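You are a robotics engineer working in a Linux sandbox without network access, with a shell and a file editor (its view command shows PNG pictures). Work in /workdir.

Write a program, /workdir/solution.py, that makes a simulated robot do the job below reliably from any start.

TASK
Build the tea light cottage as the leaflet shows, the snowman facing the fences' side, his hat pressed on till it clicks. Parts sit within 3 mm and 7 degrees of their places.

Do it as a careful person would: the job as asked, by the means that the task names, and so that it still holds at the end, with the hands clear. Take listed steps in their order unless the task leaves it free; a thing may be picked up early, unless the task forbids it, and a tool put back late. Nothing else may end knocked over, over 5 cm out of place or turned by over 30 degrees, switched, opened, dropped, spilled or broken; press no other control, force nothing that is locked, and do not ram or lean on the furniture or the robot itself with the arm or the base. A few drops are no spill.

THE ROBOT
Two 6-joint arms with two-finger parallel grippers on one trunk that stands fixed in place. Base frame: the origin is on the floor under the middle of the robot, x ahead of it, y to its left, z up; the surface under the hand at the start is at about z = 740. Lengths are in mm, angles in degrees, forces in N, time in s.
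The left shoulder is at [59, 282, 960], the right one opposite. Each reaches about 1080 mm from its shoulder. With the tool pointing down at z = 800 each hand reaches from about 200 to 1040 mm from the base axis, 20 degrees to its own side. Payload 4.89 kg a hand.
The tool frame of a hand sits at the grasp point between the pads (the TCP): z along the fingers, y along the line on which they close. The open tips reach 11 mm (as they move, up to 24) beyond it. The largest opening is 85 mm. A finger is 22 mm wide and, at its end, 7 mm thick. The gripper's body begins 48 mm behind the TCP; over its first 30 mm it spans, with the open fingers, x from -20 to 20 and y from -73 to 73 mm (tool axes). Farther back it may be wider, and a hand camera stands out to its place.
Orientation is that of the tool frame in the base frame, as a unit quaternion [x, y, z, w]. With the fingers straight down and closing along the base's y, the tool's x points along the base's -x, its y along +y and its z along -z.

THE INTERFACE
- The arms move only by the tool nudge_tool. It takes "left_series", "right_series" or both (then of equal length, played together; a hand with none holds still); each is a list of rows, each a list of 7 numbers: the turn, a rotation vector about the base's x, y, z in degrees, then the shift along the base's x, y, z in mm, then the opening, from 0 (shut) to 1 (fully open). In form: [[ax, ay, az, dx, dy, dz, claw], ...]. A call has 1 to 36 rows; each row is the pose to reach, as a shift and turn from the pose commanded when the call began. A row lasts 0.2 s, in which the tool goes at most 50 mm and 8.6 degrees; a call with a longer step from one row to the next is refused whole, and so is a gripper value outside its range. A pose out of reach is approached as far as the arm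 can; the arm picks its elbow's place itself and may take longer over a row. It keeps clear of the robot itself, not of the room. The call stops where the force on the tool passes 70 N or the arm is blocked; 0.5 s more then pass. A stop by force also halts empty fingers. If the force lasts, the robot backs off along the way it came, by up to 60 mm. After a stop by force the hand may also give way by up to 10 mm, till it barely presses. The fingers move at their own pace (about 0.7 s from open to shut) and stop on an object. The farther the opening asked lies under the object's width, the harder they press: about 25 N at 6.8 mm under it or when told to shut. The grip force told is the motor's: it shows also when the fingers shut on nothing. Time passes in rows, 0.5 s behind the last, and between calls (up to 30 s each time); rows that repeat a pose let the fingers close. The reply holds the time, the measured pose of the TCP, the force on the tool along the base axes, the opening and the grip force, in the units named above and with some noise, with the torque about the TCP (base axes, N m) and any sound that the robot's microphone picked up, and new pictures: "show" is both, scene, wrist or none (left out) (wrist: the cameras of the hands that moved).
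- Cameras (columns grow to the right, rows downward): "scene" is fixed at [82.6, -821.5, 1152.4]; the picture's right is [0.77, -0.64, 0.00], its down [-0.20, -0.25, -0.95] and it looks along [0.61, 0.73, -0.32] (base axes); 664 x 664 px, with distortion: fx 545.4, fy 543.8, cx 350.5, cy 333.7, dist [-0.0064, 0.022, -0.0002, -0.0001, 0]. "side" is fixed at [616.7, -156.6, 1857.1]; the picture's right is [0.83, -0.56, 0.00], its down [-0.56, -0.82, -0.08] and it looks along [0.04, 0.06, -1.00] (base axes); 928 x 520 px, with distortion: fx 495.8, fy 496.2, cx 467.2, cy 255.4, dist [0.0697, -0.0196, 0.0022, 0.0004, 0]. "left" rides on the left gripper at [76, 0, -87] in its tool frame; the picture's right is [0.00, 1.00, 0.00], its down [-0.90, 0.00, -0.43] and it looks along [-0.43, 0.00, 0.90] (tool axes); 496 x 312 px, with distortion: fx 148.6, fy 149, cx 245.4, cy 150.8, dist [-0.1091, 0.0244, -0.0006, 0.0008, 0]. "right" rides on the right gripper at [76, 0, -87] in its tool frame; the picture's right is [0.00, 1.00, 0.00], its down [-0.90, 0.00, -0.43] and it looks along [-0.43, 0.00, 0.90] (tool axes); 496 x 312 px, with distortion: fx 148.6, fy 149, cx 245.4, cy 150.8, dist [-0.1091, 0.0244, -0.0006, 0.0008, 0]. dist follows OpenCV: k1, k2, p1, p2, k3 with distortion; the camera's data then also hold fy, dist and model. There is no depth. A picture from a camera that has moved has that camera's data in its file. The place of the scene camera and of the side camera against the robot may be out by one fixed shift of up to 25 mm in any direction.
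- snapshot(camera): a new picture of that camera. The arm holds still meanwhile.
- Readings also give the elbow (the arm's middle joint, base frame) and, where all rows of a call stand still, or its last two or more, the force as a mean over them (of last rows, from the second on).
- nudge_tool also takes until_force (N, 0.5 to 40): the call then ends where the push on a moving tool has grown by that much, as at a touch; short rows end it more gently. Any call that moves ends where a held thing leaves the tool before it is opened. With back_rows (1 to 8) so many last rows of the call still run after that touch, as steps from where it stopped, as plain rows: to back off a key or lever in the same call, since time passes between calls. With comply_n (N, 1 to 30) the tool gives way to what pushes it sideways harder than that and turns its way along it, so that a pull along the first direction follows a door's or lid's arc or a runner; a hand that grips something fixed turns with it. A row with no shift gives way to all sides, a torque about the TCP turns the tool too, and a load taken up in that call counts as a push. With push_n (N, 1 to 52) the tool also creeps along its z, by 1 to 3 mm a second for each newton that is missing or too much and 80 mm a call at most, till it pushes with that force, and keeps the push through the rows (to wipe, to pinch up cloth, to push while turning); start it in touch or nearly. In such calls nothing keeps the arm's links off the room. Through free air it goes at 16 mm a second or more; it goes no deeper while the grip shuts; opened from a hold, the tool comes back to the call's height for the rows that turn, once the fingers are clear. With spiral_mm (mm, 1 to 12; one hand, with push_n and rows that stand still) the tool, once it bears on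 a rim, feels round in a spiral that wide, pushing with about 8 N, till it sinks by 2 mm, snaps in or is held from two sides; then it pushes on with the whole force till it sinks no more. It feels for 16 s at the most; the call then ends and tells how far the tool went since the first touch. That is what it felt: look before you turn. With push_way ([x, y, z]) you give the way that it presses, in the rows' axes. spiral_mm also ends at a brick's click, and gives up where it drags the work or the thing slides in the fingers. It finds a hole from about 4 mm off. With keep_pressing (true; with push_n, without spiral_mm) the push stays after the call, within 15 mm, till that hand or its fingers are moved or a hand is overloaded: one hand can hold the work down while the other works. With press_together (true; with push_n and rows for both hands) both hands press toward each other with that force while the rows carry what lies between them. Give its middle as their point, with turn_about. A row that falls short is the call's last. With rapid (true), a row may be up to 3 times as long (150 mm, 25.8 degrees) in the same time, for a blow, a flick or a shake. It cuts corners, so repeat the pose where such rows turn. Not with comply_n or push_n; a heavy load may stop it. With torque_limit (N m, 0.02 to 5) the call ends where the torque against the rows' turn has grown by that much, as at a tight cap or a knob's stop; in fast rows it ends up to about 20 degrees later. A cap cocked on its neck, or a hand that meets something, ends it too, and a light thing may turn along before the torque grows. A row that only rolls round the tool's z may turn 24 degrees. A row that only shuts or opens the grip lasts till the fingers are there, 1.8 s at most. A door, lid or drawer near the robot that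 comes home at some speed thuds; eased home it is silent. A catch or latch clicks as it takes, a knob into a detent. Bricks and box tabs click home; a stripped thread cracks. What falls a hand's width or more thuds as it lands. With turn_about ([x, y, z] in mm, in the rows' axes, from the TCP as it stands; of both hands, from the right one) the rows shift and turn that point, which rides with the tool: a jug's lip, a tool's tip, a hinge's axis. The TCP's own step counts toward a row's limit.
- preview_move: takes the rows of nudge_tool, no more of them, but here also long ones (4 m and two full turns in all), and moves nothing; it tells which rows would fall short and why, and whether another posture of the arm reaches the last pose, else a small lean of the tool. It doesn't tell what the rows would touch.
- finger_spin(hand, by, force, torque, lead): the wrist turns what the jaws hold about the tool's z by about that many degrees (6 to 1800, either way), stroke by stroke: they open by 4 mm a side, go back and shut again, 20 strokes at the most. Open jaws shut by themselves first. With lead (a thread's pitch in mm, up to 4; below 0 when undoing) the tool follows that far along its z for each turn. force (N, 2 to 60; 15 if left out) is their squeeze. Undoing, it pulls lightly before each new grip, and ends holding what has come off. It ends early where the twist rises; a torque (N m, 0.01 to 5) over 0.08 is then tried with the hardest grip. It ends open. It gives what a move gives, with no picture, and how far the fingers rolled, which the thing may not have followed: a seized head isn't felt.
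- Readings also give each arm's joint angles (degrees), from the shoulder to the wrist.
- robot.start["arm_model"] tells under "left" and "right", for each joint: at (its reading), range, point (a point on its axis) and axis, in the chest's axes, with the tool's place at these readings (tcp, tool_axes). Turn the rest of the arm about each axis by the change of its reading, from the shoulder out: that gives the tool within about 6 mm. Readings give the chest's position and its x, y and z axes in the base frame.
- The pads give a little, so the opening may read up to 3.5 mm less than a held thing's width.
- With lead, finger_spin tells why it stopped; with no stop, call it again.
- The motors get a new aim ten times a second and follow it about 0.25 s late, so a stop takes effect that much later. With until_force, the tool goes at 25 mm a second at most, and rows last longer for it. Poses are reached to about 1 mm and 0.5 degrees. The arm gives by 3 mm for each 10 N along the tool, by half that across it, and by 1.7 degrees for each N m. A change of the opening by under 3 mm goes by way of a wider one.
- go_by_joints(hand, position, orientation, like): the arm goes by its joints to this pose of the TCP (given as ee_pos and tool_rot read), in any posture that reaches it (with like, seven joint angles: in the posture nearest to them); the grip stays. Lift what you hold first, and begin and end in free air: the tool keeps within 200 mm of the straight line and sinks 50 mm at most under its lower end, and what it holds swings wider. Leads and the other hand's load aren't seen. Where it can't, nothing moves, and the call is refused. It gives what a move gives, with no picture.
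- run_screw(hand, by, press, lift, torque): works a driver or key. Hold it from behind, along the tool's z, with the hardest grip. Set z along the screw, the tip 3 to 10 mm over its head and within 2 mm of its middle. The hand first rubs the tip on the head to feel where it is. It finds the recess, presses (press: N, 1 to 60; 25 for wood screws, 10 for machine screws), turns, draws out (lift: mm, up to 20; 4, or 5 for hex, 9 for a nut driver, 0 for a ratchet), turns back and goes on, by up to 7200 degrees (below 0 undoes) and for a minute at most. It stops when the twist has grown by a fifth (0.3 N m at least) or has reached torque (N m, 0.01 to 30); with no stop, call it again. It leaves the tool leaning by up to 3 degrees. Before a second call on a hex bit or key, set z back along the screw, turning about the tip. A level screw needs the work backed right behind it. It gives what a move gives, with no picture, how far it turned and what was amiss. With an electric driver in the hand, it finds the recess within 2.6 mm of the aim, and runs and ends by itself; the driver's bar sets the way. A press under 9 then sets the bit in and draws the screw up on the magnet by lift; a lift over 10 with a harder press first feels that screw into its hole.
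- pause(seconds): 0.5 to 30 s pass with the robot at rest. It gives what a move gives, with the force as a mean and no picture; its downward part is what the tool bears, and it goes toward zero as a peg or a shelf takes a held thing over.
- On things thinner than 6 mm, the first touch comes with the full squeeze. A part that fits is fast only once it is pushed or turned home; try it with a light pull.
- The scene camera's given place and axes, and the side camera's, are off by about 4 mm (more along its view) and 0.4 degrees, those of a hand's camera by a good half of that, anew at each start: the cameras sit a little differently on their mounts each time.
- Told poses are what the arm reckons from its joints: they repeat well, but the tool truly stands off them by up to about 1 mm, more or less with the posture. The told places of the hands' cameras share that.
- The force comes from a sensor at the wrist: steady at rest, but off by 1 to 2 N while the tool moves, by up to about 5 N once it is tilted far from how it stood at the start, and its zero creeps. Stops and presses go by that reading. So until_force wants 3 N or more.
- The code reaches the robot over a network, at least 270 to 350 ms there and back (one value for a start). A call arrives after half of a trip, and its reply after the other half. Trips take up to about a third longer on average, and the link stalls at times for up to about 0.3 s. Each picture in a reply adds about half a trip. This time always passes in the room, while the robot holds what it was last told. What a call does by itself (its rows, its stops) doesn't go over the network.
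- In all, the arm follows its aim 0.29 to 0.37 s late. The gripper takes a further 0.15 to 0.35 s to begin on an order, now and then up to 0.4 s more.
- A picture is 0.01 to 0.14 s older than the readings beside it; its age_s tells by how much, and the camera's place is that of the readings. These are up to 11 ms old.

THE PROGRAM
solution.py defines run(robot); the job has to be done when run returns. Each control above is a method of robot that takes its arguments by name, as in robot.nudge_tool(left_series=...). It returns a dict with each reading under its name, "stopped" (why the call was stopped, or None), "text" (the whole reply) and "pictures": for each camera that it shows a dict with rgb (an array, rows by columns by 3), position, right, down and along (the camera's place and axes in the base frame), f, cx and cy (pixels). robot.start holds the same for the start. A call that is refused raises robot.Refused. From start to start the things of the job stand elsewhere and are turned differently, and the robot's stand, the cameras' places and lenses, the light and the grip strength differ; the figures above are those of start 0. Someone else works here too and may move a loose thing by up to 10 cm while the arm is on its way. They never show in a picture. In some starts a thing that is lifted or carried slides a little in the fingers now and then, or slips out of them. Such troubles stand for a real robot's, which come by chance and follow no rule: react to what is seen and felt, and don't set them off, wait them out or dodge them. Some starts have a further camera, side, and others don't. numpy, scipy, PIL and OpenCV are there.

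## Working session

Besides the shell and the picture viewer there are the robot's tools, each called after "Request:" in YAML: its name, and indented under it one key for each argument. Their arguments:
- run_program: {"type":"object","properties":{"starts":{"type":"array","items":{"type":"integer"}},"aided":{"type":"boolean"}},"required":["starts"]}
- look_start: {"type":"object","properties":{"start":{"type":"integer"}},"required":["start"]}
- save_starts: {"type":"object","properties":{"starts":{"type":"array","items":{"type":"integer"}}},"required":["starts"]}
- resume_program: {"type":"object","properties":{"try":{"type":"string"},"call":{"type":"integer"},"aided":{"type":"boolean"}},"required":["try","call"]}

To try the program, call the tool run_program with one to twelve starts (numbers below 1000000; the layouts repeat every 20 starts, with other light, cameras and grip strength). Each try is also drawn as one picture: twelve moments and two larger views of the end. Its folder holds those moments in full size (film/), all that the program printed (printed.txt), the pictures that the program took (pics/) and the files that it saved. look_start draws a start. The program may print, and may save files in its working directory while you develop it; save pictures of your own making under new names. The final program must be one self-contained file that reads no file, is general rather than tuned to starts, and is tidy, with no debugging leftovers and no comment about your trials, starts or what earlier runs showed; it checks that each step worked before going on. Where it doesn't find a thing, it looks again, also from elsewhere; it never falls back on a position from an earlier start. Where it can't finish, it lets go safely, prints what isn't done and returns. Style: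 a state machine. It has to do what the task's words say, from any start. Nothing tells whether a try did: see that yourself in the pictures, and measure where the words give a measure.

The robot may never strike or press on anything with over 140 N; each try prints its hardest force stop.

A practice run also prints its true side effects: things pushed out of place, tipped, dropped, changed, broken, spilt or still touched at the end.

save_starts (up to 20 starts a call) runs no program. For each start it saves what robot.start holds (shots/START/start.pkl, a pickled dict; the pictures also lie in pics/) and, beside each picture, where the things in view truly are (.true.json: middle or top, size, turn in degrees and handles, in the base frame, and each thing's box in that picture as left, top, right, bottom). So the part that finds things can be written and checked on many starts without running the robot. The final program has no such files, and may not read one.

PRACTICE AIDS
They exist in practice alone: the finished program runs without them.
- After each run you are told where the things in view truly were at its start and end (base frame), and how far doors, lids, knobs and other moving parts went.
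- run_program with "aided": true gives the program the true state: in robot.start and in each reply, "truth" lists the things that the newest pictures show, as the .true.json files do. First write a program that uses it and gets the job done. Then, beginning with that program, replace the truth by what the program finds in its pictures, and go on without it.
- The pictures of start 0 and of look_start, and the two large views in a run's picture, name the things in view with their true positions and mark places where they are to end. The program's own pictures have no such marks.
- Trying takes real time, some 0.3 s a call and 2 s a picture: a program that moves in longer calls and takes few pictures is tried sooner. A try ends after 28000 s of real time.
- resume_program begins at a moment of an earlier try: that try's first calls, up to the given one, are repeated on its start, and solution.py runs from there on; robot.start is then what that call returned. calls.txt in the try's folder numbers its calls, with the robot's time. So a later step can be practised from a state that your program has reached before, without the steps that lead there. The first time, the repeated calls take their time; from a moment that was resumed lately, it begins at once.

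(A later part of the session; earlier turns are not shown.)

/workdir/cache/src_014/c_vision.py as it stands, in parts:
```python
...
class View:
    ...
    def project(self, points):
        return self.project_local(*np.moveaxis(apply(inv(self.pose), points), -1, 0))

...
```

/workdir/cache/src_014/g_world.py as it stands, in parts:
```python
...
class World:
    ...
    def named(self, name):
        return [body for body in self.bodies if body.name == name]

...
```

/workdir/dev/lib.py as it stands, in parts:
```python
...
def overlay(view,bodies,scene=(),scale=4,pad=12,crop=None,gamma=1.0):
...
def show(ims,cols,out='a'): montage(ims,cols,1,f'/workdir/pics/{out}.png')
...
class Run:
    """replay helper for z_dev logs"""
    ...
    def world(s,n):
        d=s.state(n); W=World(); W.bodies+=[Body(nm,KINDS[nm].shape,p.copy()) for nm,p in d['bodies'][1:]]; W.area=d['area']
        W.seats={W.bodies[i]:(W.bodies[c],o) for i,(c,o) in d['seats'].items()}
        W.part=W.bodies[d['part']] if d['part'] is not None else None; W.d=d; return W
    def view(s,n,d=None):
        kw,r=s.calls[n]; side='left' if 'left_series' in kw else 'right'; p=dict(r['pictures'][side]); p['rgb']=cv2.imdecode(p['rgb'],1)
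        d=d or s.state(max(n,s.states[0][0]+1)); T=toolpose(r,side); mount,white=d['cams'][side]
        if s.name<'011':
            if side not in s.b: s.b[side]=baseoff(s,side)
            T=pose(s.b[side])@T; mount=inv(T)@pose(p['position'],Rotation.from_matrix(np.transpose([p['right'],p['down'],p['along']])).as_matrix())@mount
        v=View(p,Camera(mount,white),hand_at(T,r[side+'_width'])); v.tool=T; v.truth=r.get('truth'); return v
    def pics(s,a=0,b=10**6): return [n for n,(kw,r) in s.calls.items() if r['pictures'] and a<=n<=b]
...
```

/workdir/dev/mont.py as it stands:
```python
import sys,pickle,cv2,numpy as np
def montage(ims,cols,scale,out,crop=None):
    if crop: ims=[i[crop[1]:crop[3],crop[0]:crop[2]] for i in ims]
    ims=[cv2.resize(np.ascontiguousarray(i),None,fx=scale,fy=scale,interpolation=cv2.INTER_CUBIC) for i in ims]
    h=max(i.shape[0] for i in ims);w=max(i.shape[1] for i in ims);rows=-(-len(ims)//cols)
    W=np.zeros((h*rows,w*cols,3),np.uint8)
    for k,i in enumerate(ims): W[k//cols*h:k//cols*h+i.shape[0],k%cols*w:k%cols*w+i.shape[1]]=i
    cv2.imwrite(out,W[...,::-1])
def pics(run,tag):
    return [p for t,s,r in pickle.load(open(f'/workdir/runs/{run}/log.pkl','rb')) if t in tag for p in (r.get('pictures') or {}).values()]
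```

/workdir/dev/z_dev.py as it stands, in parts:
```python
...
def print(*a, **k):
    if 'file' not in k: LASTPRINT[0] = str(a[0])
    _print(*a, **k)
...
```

View /workdir/pics/a.png

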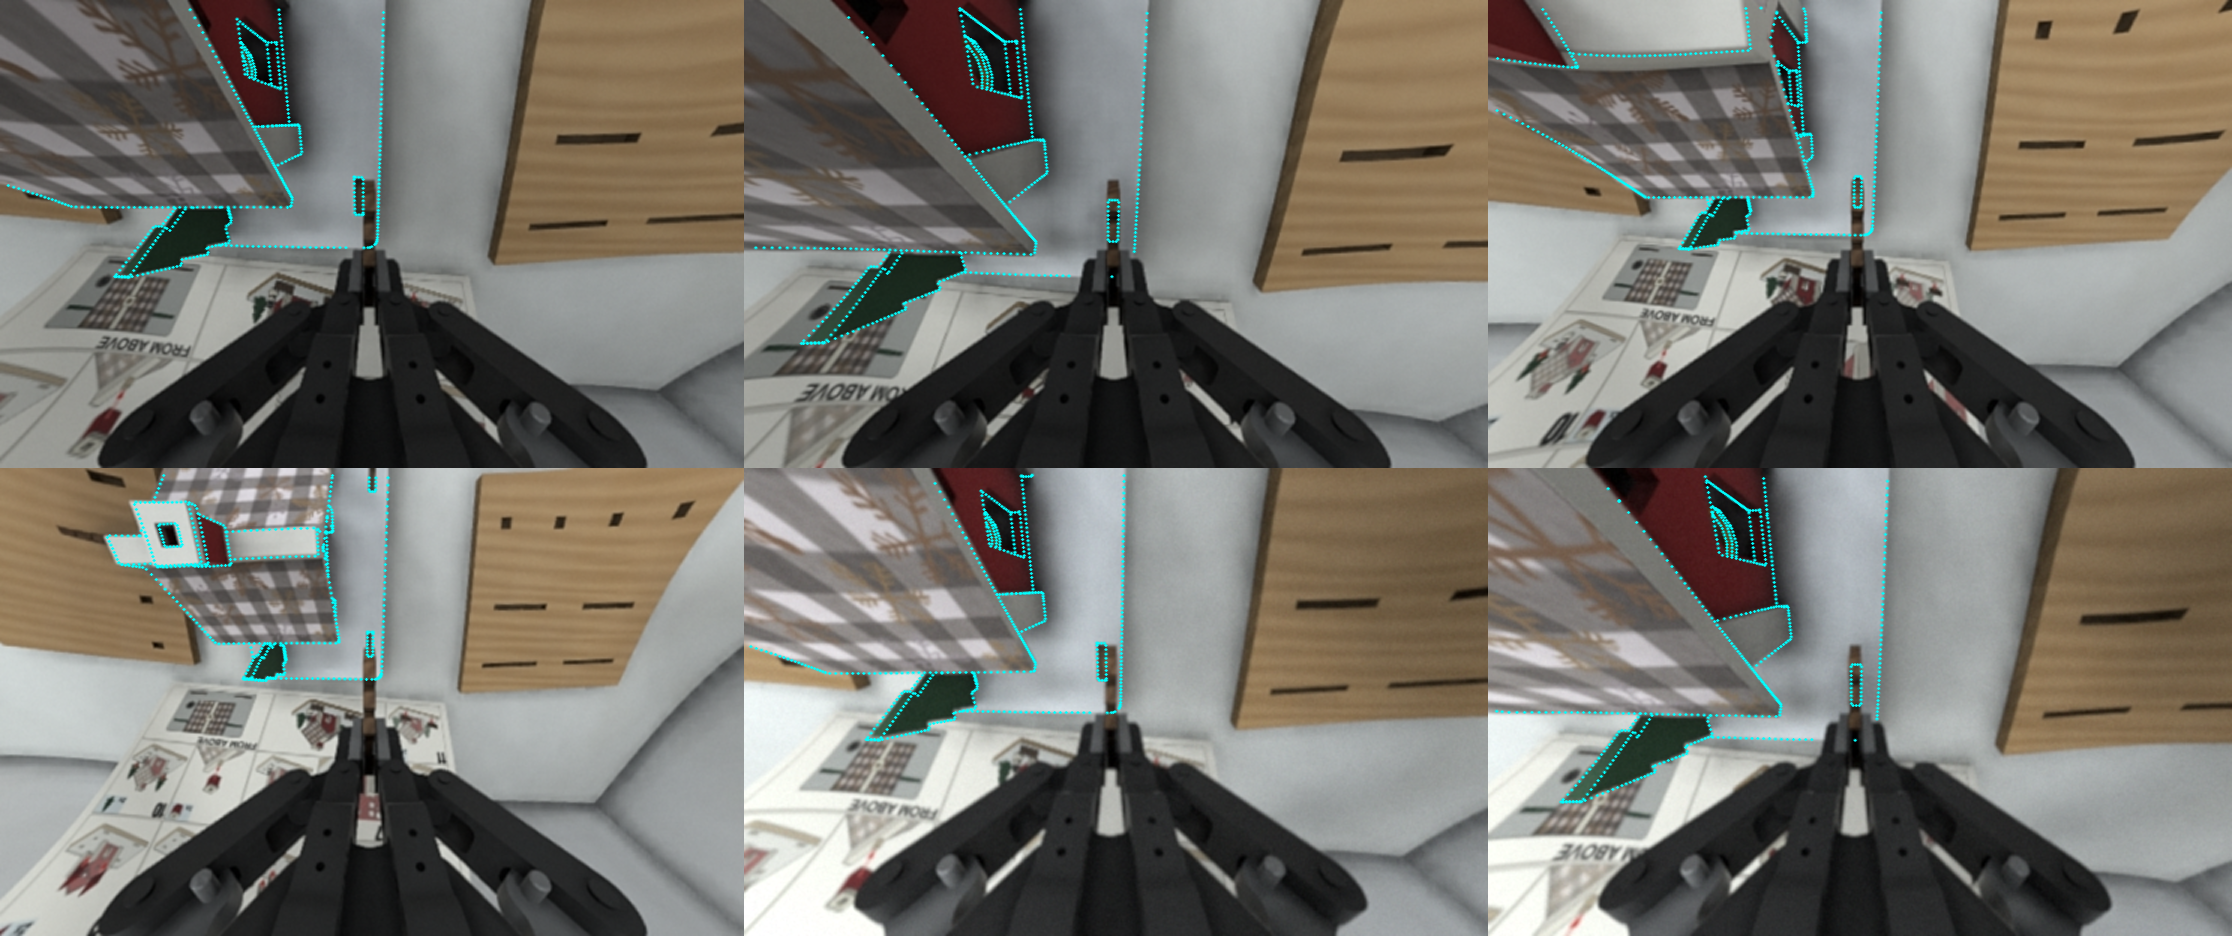

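```bash
cd /workdir; sed -n '/=== 0 tea/,$p' runs/014_start12/dev.txt | cut -c1-200 | head -70; cd dev; export OMP_NUM_THREADS=1 OPENBLAS_NUM_THREADS=1; cat > t55.py <<'E'
from lib import *
R=Run('014_start12'); ims=[]
for n in range(22,34):
    kw,r=R.calls[n]; sd='left' if 'left_series' in kw else 'right'
    print(n,sd,r[sd+'_ee_pos'],r[sd+'_width'],r[sd+'_contact_force'],r['time'],[ (t['centre'],t['tilt']) for t in r.get('truth') or [] if 'tea' in t['name']])
for n in R.pics(22,50):
    W=R.world(n+1); v=R.view(n); ims.append(overlay(v,W.named('tea light'),W.bodies,scale=1.5,crop=(0,0,496,312))); print(n)
show(ims[:9],3)
E
python3 t55.py
```

```text
c21 choose->LOOK 1s === 0 tea light right cost 1.7 final True
    settle tea light sh0.90 [ 548.8 -378.1  756.3] 88 l0
c23 look->PICK 1s [ 548.8 -378.1  756.3] l0 [err [-0.2 -0.1  0.3] yaw 3 tilt 0/0] slant 0 w38
c29 recover->CHOOSE 0s Step 1: the fingers did not close on the tea light.
c29 choose->LOOK 0s === 0 tea light right cost 2.1 final True
    settle tea light sh-7.76 [ 540.4 -367.2  752.1] 88 l12
    best tea light sh0.72 g76 [ 606.3 -371.5  768.7] l117 1s
    settle tea light sh0.73 [ 606.6 -371.5  769.1] -69 l119
c31 recover->CHOOSE 0s Step 1: the tea light lies otherwise than it seemed.
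c31 choose->LOOK 11s === 0 tea light right cost 4.0 final False
    settle tea light sh0.71 [ 608.  -370.2  777.7] -74 l150
c34 look->PICK 4s [ 608.  -370.2  777.7] l150 [err [ -1.2   2.3 -10. ] yaw -6 tilt 150/0] slant 15 w38
c39 pick->CARRY 0s w 37.5
    load foot[-0.2 -0.   0.2] rot[ 0.  0. -0.] [err [-6.3  7.8 -2.2] yaw -1 tilt 90/60]
    load foot[-3.3  0.   3.2] rot[-0. -0.  0.] [err [-6.7  7.1 -6.7] yaw -2 tilt 90/60]
    c44 [3] z775.9 F[-0.2, 2.8, 1.4] T[-0.28, -0.07, 0.16] w37.5 F-STOP 
      landed [1.3 0.  0.1] -0.1 f3
    c45 [6] z775.9 F[-0.3, 2.9, 2.2] T[-0.31, -0.07, 0.18] w37.5 F-STOP 
      landed [ 1.3 -0.2  0.1] -0.0 f6
c45 seat->CHECK 0s height -1.3 side [ 1.3 -0.2] -0.0
    placed tea light d2.6 a4.1 [ 1.5 -2.7 -1.7] [-3.9 -1.5 -0.1] q0.12
    in_place False sh0.59
    placed tea light d5.2 a5.2 [ 1.3 -1.8 -3.7] [ 5.2 -0.1 -0.2] q0.14
    in_place False sh0.59
c51 recover->CHOOSE 0s Step 1: the tea light is not in its place.
c51 choose->LOOK 2s === 0 tea light right cost 9.0 final True
    c52 [] z848.6 F[0.9, -0.9, -0.8] T[0.06, 0.07, 0.0] w85.2  right hand out of reach, approached as far as the arm can: row 14 (row 14: the arm would meet the other arm; short by 8.0 mm and 7.0 degr
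    c53 [] z848.7 F[1.0, -0.8, -1.0] T[0.04, 0.09, -0.01] w85.2  right hand out of reach, approached as far as the arm can: row 1 (row 1: the arm would meet the other arm; short by 32.0 mm and 0.0 deg
    c54 [] z848.7 F[0.8, -0.7, -1.2] T[0.03, 0.05, 0.0] w85.2  right hand out of reach, approached as far as the arm can: row 1 (row 1: the arm would meet the other arm; short by 30.0 mm and 0.0 degre
    settle tea light sh-0.90 [395.2 218.8 758.9] 45 l90
    best tea light sh0.30 g10 [366.7 234.7 764.3] l135 1s
    settle tea light sh0.30 [366.7 234.7 764.3] -94 l135
c54 look->PICK 10s [366.7 234.7 764.3] l135 [err [ 8.1  3.2 -4.7] yaw -4 tilt 135/0] slant 16 w38
    c56 [] z848.7 F[1.1, -0.8, -1.1] T[0.01, 0.1, 0.0] w50.0  right hand out of reach, approached as far as the arm can: row 1 (row 1: the arm would meet the other arm; short by 30.0 mm and 0.0 degree
    c57 [] z841.8 F[0.4, -0.2, -0.7] T[0.01, 0.1, -0.01] w50.0  right hand out of reach, approached as far as the arm can: row 8 (row 8: the arm would meet the other arm; short by 14.0 mm and 0.0 degr
    c58 [6] z839.5 F[0.5, 0.0, -0.5] T[-0.01, 0.11, -0.01] w50.0  right hand out of reach, approached as far as the arm can: row 2 (row 2: the arm would meet the other arm; short by 5.0 mm and 0.0 deg
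    c61 [20] z839.6 F[0.2, 0.1, -0.3] T[-0.02, 0.06, -0.01] w50.5  right hand out of reach, approached as far as the arm can: row 1 (row 1: the arm would meet the other arm; short by 7.0 mm and 0.0 de
c61 recover->CHOOSE 0s Step 1: the fingers did not close on the tea light.
c61 choose->LOOK 3s === 0 tea light left cost 2.6 final False
    c62 [] z839.6 F[0.5, 0.1, -0.4] T[-0.05, 0.09, -0.02] w50.5  right hand out of reach, approached as far as the arm can: row 1 (row 1: the arm would meet the other arm; short by 28.0 mm and 0.0 deg
c62 recover->CHOOSE 0s Step 1: a move was refused (row 1 steps farther than a row can; nothing moved).
c62 choose->LOOK 5s === 0 tea light left cost 3.2 final False
    c63 [] z839.6 F[0.4, -0.2, -0.4] T[-0.01, 0.09, 0.0] w50.5  right hand out of reach, approached as far as the arm can: row 1 (row 1: the arm would meet the other arm; short by 23.0 mm and 0.0 degr
c63 recover->CHOOSE 0s Step 1: there is no way to look at the tea light.
c63 choose->LOOK 5s === 0 tea light left cost 4.2 final False
    c64 [] z839.6 F[0.7, -0.2, -0.5] T[0.01, 0.14, -0.04] w50.5  right hand out of reach, approached as far as the arm can: row 1 (row 1: the arm would meet the other arm; short by 30.0 mm and 0.0 deg
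    c65 [] z1080.1 F[0.0, 0.1, 0.2] T[-0.03, 0.0, 0.0] w85.2  left hand out of reach, approached as far as the arm can: row 1 (row 1: the arm would meet the other arm; short by 5.0 mm and 5.0 degrees)
    c66 [] z1080.1 F[0.1, 0.3, 0.2] T[-0.04, -0.01, 0.0] w85.2  left hand out of reach, approached as far as the arm can: row 1 (row 1: the arm would meet the other arm; short by 27.0 mm and 0.0 degre
    settle tea light sh0.27 [364.7 240.7 766.4] -102 l158
    best tea light sh0.12 g2 [360.9 245.4 764.3] l135 1s
    settle tea light sh0.12 [360.6 245.5 764.3] 38 l135
c66 look->PICK 7s [364.7 240.7 766.4] l158 [err [ 0.7  6.8 -6.3] yaw 3 tilt 158/0] slant 23 w38
c67 recover->CHOOSE 0s Step 1: the left arm finds no free way.
c67 choose->LOOK 6s === 0 tea light left cost 5.4 final False
    c68 [] z847.7 F[0.2, 0.0, -0.8] T[-0.04, 0.08, -0.01] w50.5  right hand out of reach, approached as far as the arm can: row 1 (row 1: the arm would meet the other arm; short by 23.0 mm and 0.0 deg
c68 recover->FINISH 0s Step 1: there is no way to look at the tea light.
    c69 [] z847.6 F[0.2, 0.4, -0.7] T[-0.08, 0.07, 0.0] w50.5  right hand out of reach, approached as far as the arm can: row 1 (row 1: the arm would meet the other arm; short by 29.0 mm and 0.0 degre
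    c70 [] z1193.9 F[-0.2, 0.3, -0.2] T[-0.03, -0.03, -0.04] w50.5  left hand out of reach, approached as far as the arm can: row 12 (row 12: the arm would meet the robot's body; short by 7.0 mm and 4
real 1293s cpu 176s
22 right [482.1, -400.1, 874.5] 85.2 [-0.1, -0.1, 0.2] 112.9 [([549.0, -378.0, 773.0], 0)]
23 right [549.2, -379.0, 865.3] 85.2 [0.2, 0.0, 0.3] 116.0 [([549.0, -378.0, 773.0], 0)]
24 right [549.2, -379.0, 865.3] 50.0 [-0.1, 0.1, 0.5] 120.8 [([549.0, -378.0, 773.0], 0)]
25 right [548.6, -378.2, 835.6] 50.5 [0.4, 0.0, 0.5] 123.0 [([579.0, -372.0, 773.0], 1)]
26 right [549.5, -378.5, 790.0] 50.0 [0.3, 0.0, 0.2] 127.0 [([610.0, -364.0, 773.0], 0)]
27 right [549.6, -378.6, 790.1] 0.0 [0.2, 0.1, 0.4] 129.4 [([610.0, -364.0, 773.0], 0)]
28 right [549.6, -378.5, 790.1] 50.0 [0.0, 0.1, 0.2] 132.8 [([610.0, -364.0, 773.0], 0)]
29 right [548.5, -378.2, 835.1] 50.0 [0.3, -0.1, -0.1] 135.9 [([610.0, -364.0, 773.0], 0)]
30 right [482.4, -357.6, 875.2] 84.8 [0.1, 0.5, 0.0] 141.2 [([610.0, -364.0, 773.0], 0)]
31 right [548.4, -378.0, 865.0] 84.8 [0.4, 0.2, 0.2] 144.4 [([610.0, -364.0, 773.0], 0)]
32 right [550.0, -344.7, 871.5] 84.8 [-0.2, 0.0, -0.4] 179.5 [([610.0, -364.0, 773.0], 0)]
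33 right [551.0, -333.0, 871.6] 84.8 [-0.1, -0.1, 0.0] 183.3 [([610.0, -364.0, 773.0], 0)]
22
23
30
31
33
34
41
42
48
49
50
```

View /workdir/pics/a.png

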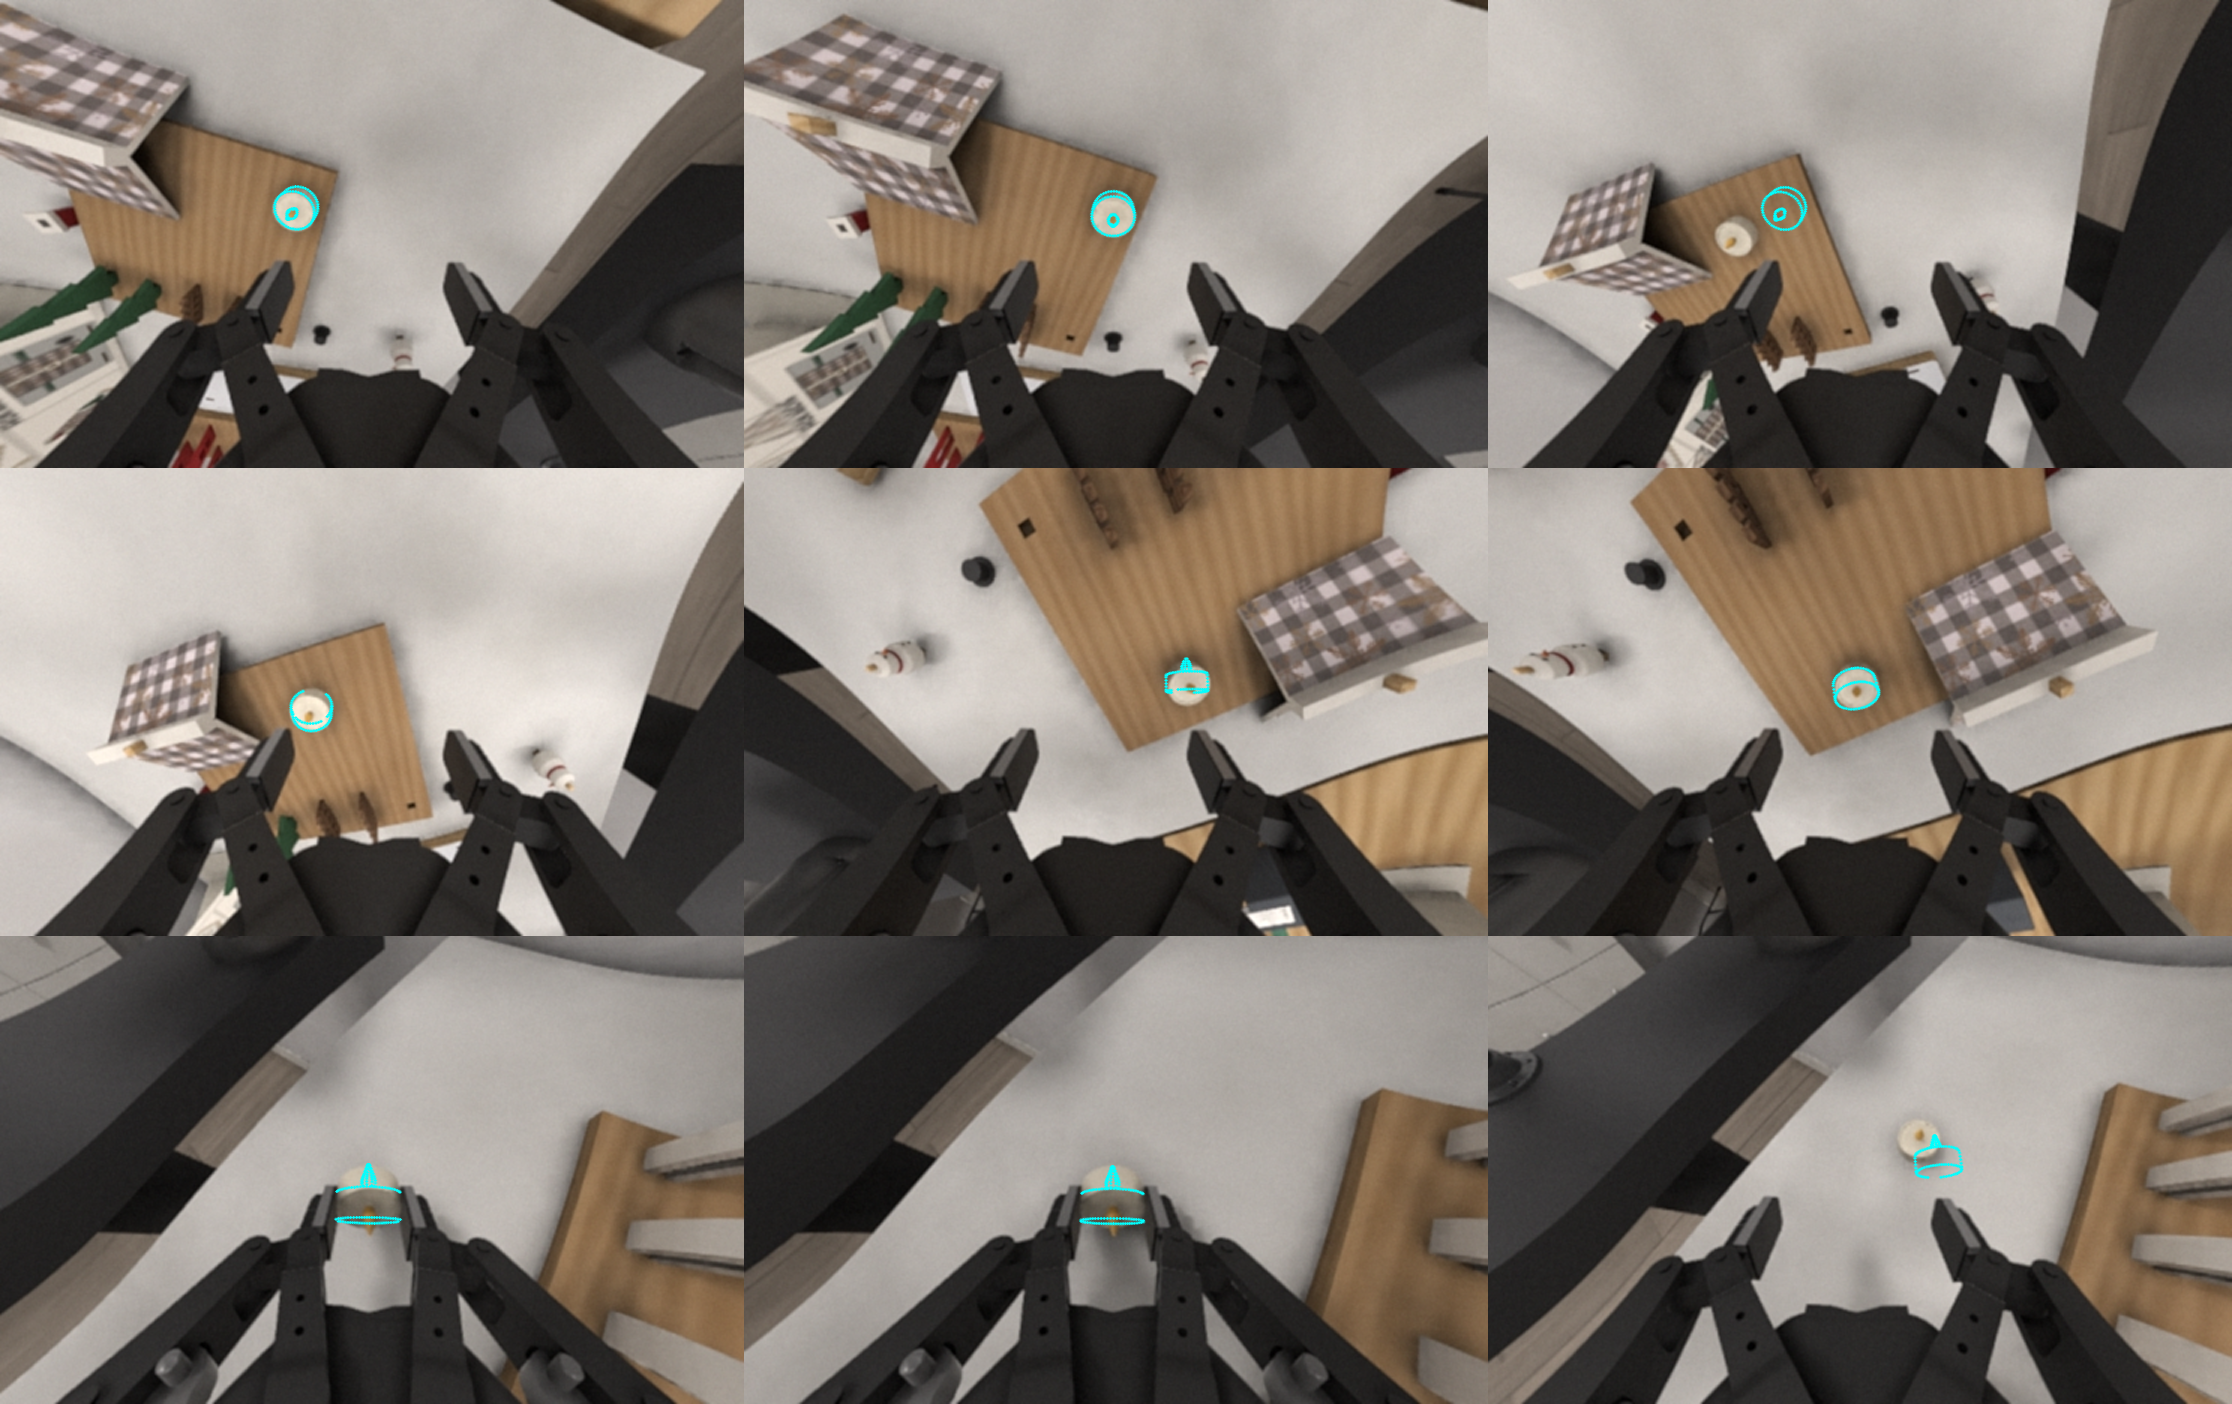

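```bash
cd /workdir; sed -n '/=== 8 side/,/=== 11 roof/p' runs/014_start10/dev.txt | grep -v "load foot\|landed\|F-STOP" | cut -c1-170 | tail -n +6; grep -h "snowman\|hat " runs/014_start10/dev.txt | head -8; cd dev; export OMP_NUM_THREADS=1 OPENBLAS_NUM_THREADS=1; cat > t55.py <<'E'
from lib import *
R=Run('014_start10'); ims=[]
def zoom(v,b,W,r=60):
    c=v.project(b.middle).round().astype(int); c=np.clip(c,r,v.size-r)
    return overlay(v,[b],W.bodies,scale=3,crop=(c[0]-r,c[1]-r,c[0]+r,c[1]+r))
W0=R.world(22)
for n in (3,5,6): ims.append(overlay(R.view(R.pics()[n-1]),W0.named('hat')+W0.named('snowman'),W0.bodies,scale=1.5,crop=(0,0,496,240)))
show(ims,3,'b'); ims=[]
for n in R.pics(166,262):
    W=R.world(n+1); v=R.view(n); b=(W.named('hat') if n>199 else W.named('snowman'))
    if b: ims.append(zoom(v,b[0],W)); print(n,end=' ')
show(ims,7)
E
python3 t55.py
```

```text
    in_place True sh0.84
c165 check->CHOOSE 0s 
c165 choose->SEARCH 0s 
    best snowman sh0.57 g36 [ 428.4 -219.   755.9] l90 2s
c170 search->CHOOSE 3s 
c170 choose->LOOK 1s === 9 snowman left cost 9.9 final False
    settle snowman sh0.51 [ 427.4 -219.9  755.5] -85 l90
    best snowman sh0.53 g39 [ 427.4 -220.2  754.4] l90 3s
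    settle snowman sh0.51 [ 427.5 -219.9  755.4] -85 l90
    settle snowman sh0.53 [ 427.4 -220.5  755.5] 94 l90
    best snowman sh0.53 g46 [ 427.4 -220.3  754.3] l89 4s
    settle snowman sh0.51 [ 427.3 -220.1  755.5] -85 l90
c179 look->PICK 16s [ 427.4 -220.5  755.5] l90  slant 31 w23
c184 pick->CARRY 0s w 22.5
c192 seat->CHECK 0s height 0.3 side [0.6 0.4] -0.3
    placed snowman d0.4 a81.6 [-0.3 -0.7 -0.2] [ -0.9   1.  -81.6] q0.65
    in_place False sh0.87
    track plinth True d[ 0.4 -1.2 -0.2] -0.2 q0.67
    placed snowman d0.5 a2.1 [-0.1 -0.4 -0.3] [-0.2  0.3 -2.1] q0.51
    in_place True sh0.86
c199 check->CHOOSE 2s 
c199 choose->LOOK 1s === 10 hat right cost 3.3 final True
    settle hat sh0.29 [ 516.5 -487.6  740.1] -179 l0
    best hat sh0.37 g24 [ 516.2 -491.3  736. ] l13 1s
    settle hat sh0.37 [ 515.9 -490.6  735.4] 59 l14
c204 look->PICK 2s [ 515.9 -490.6  735.4] l14  slant 5 w18
c210 recover->CHOOSE 0s Step 11: the fingers did not close on the hat.
c210 choose->LOOK 1s === 10 hat right cost 3.5 final True
    settle hat sh0.40 [ 517.6 -485.4  736.5] 60 l8
    best hat sh0.62 g76 [ 516.4 -493.9  738.3] l10 1s
    settle hat sh0.54 [ 516.5 -494.8  740. ] -45 l0
c213 look->PICK 2s [ 516.5 -494.8  740. ] l0  slant 0 w18
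c219 recover->CHOOSE 0s Step 11: the fingers did not close on the hat.
c219 choose->LOOK 0s === 10 hat right cost 2.4 final True
    settle hat sh0.55 [ 516.1 -495.3  739.9] -47 l0
    best hat sh0.56 g69 [ 515.9 -495.3  740. ] l0 1s
    settle hat sh0.61 [ 515.4 -493.3  737.7] -155 l18
c221 look->PICK 2s [ 515.4 -493.3  737.7] l18  slant 4 w18
c226 pick->CARRY 0s w 17.7
c232 recover->CARRY 0s Step 11: nothing carries the hat.
c238 recover->CARRY 0s Step 11: nothing carries the hat.
c244 recover->SET_DOWN 0s Step 11: nothing carries the hat.
c249 set_down->SEARCH 0s 
    best hat sh0.46 g36 [402.9 123.4 742.4] l87 1s
c255 search->CHOOSE 2s 
c255 choose->LOOK 2s === 10 hat left cost 4.0 final False
    settle hat sh0.41 [401.4 123.4 753.9] 37 l107
    best hat sh0.22 g15 [394.6 133.6 746.8] l6 1s
    settle hat sh0.23 [394.6 133.6 746.9] -91 l6
c257 look->PICK 2s [401.4 123.4 753.9] l107  slant 2 w18
c262 pick->CARRY 0s w 18.0
c267 seat->CHECK 0s height -1.5 side [1.3 0.6] 0.1
    placed hat d2.4 a1.7 [-1.2  2.3 -0.5] [1.5 0.8 0.2] q0.27
    in_place True sh0.24
c270 check->CHOOSE 0s 
c270 choose->LOOK 1s === 10 hat left cost 9.3 final True
    settle hat sh0.31 [397.2 138.7 748.8] -90 l105
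    best hat sh0.77 g53 [406.9 149.9 753.5] l100 1s
    settle hat sh0.76 [406.9 149.9 753.7] -172 l100
c273 look->PICK 3s [406.9 149.9 753.7] l100  slant 40 w18
c279 pick->CARRY 0s w 16.8
    track plinth True d[-0.7  0.2 -0.5] -0.2 q0.76
c285 seat->PRESS 0s height 0.8 side [ 0.5 -0.1] -0.6
c285 press->CHECK 0s height 0.8 side [ 0.5 -0.1] -0.6
    placed hat d0.9 a0.1 [-0.5  0.4 -0.6] [ 0.1 -0.  -0.1] q0.68
    in_place True sh0.65
c288 check->CHOOSE 0s 
c288 choose->LOOK 0s === 11 roof right cost 1.6 final True
    best hat sh0.73 g168 [ 516.2 -493.8  744.6] l30 2s
    best snowman sh-0.02 g-0 [822.3 166.8 740. ] l0 4s
    best snowman sh-0.02 g-1 [825.4 168.7 740. ] l0 3s
    best snowman sh-0.01 g-0 [811.3 168.2 740. ] l0 3s
   hat [ 516.2 -493.8  744.6] 179 l30 
    best snowman sh0.57 g36 [ 428.4 -219.   755.9] l90 2s
c170 choose->LOOK 1s === 9 snowman left cost 9.9 final False
    settle snowman sh0.51 [ 427.4 -219.9  755.5] -85 l90
170 174 175 176 178 179 186 187 195 197 198 199 203 204 212 213 220 221 227 228 233 234 239 240 255 256 257 
```

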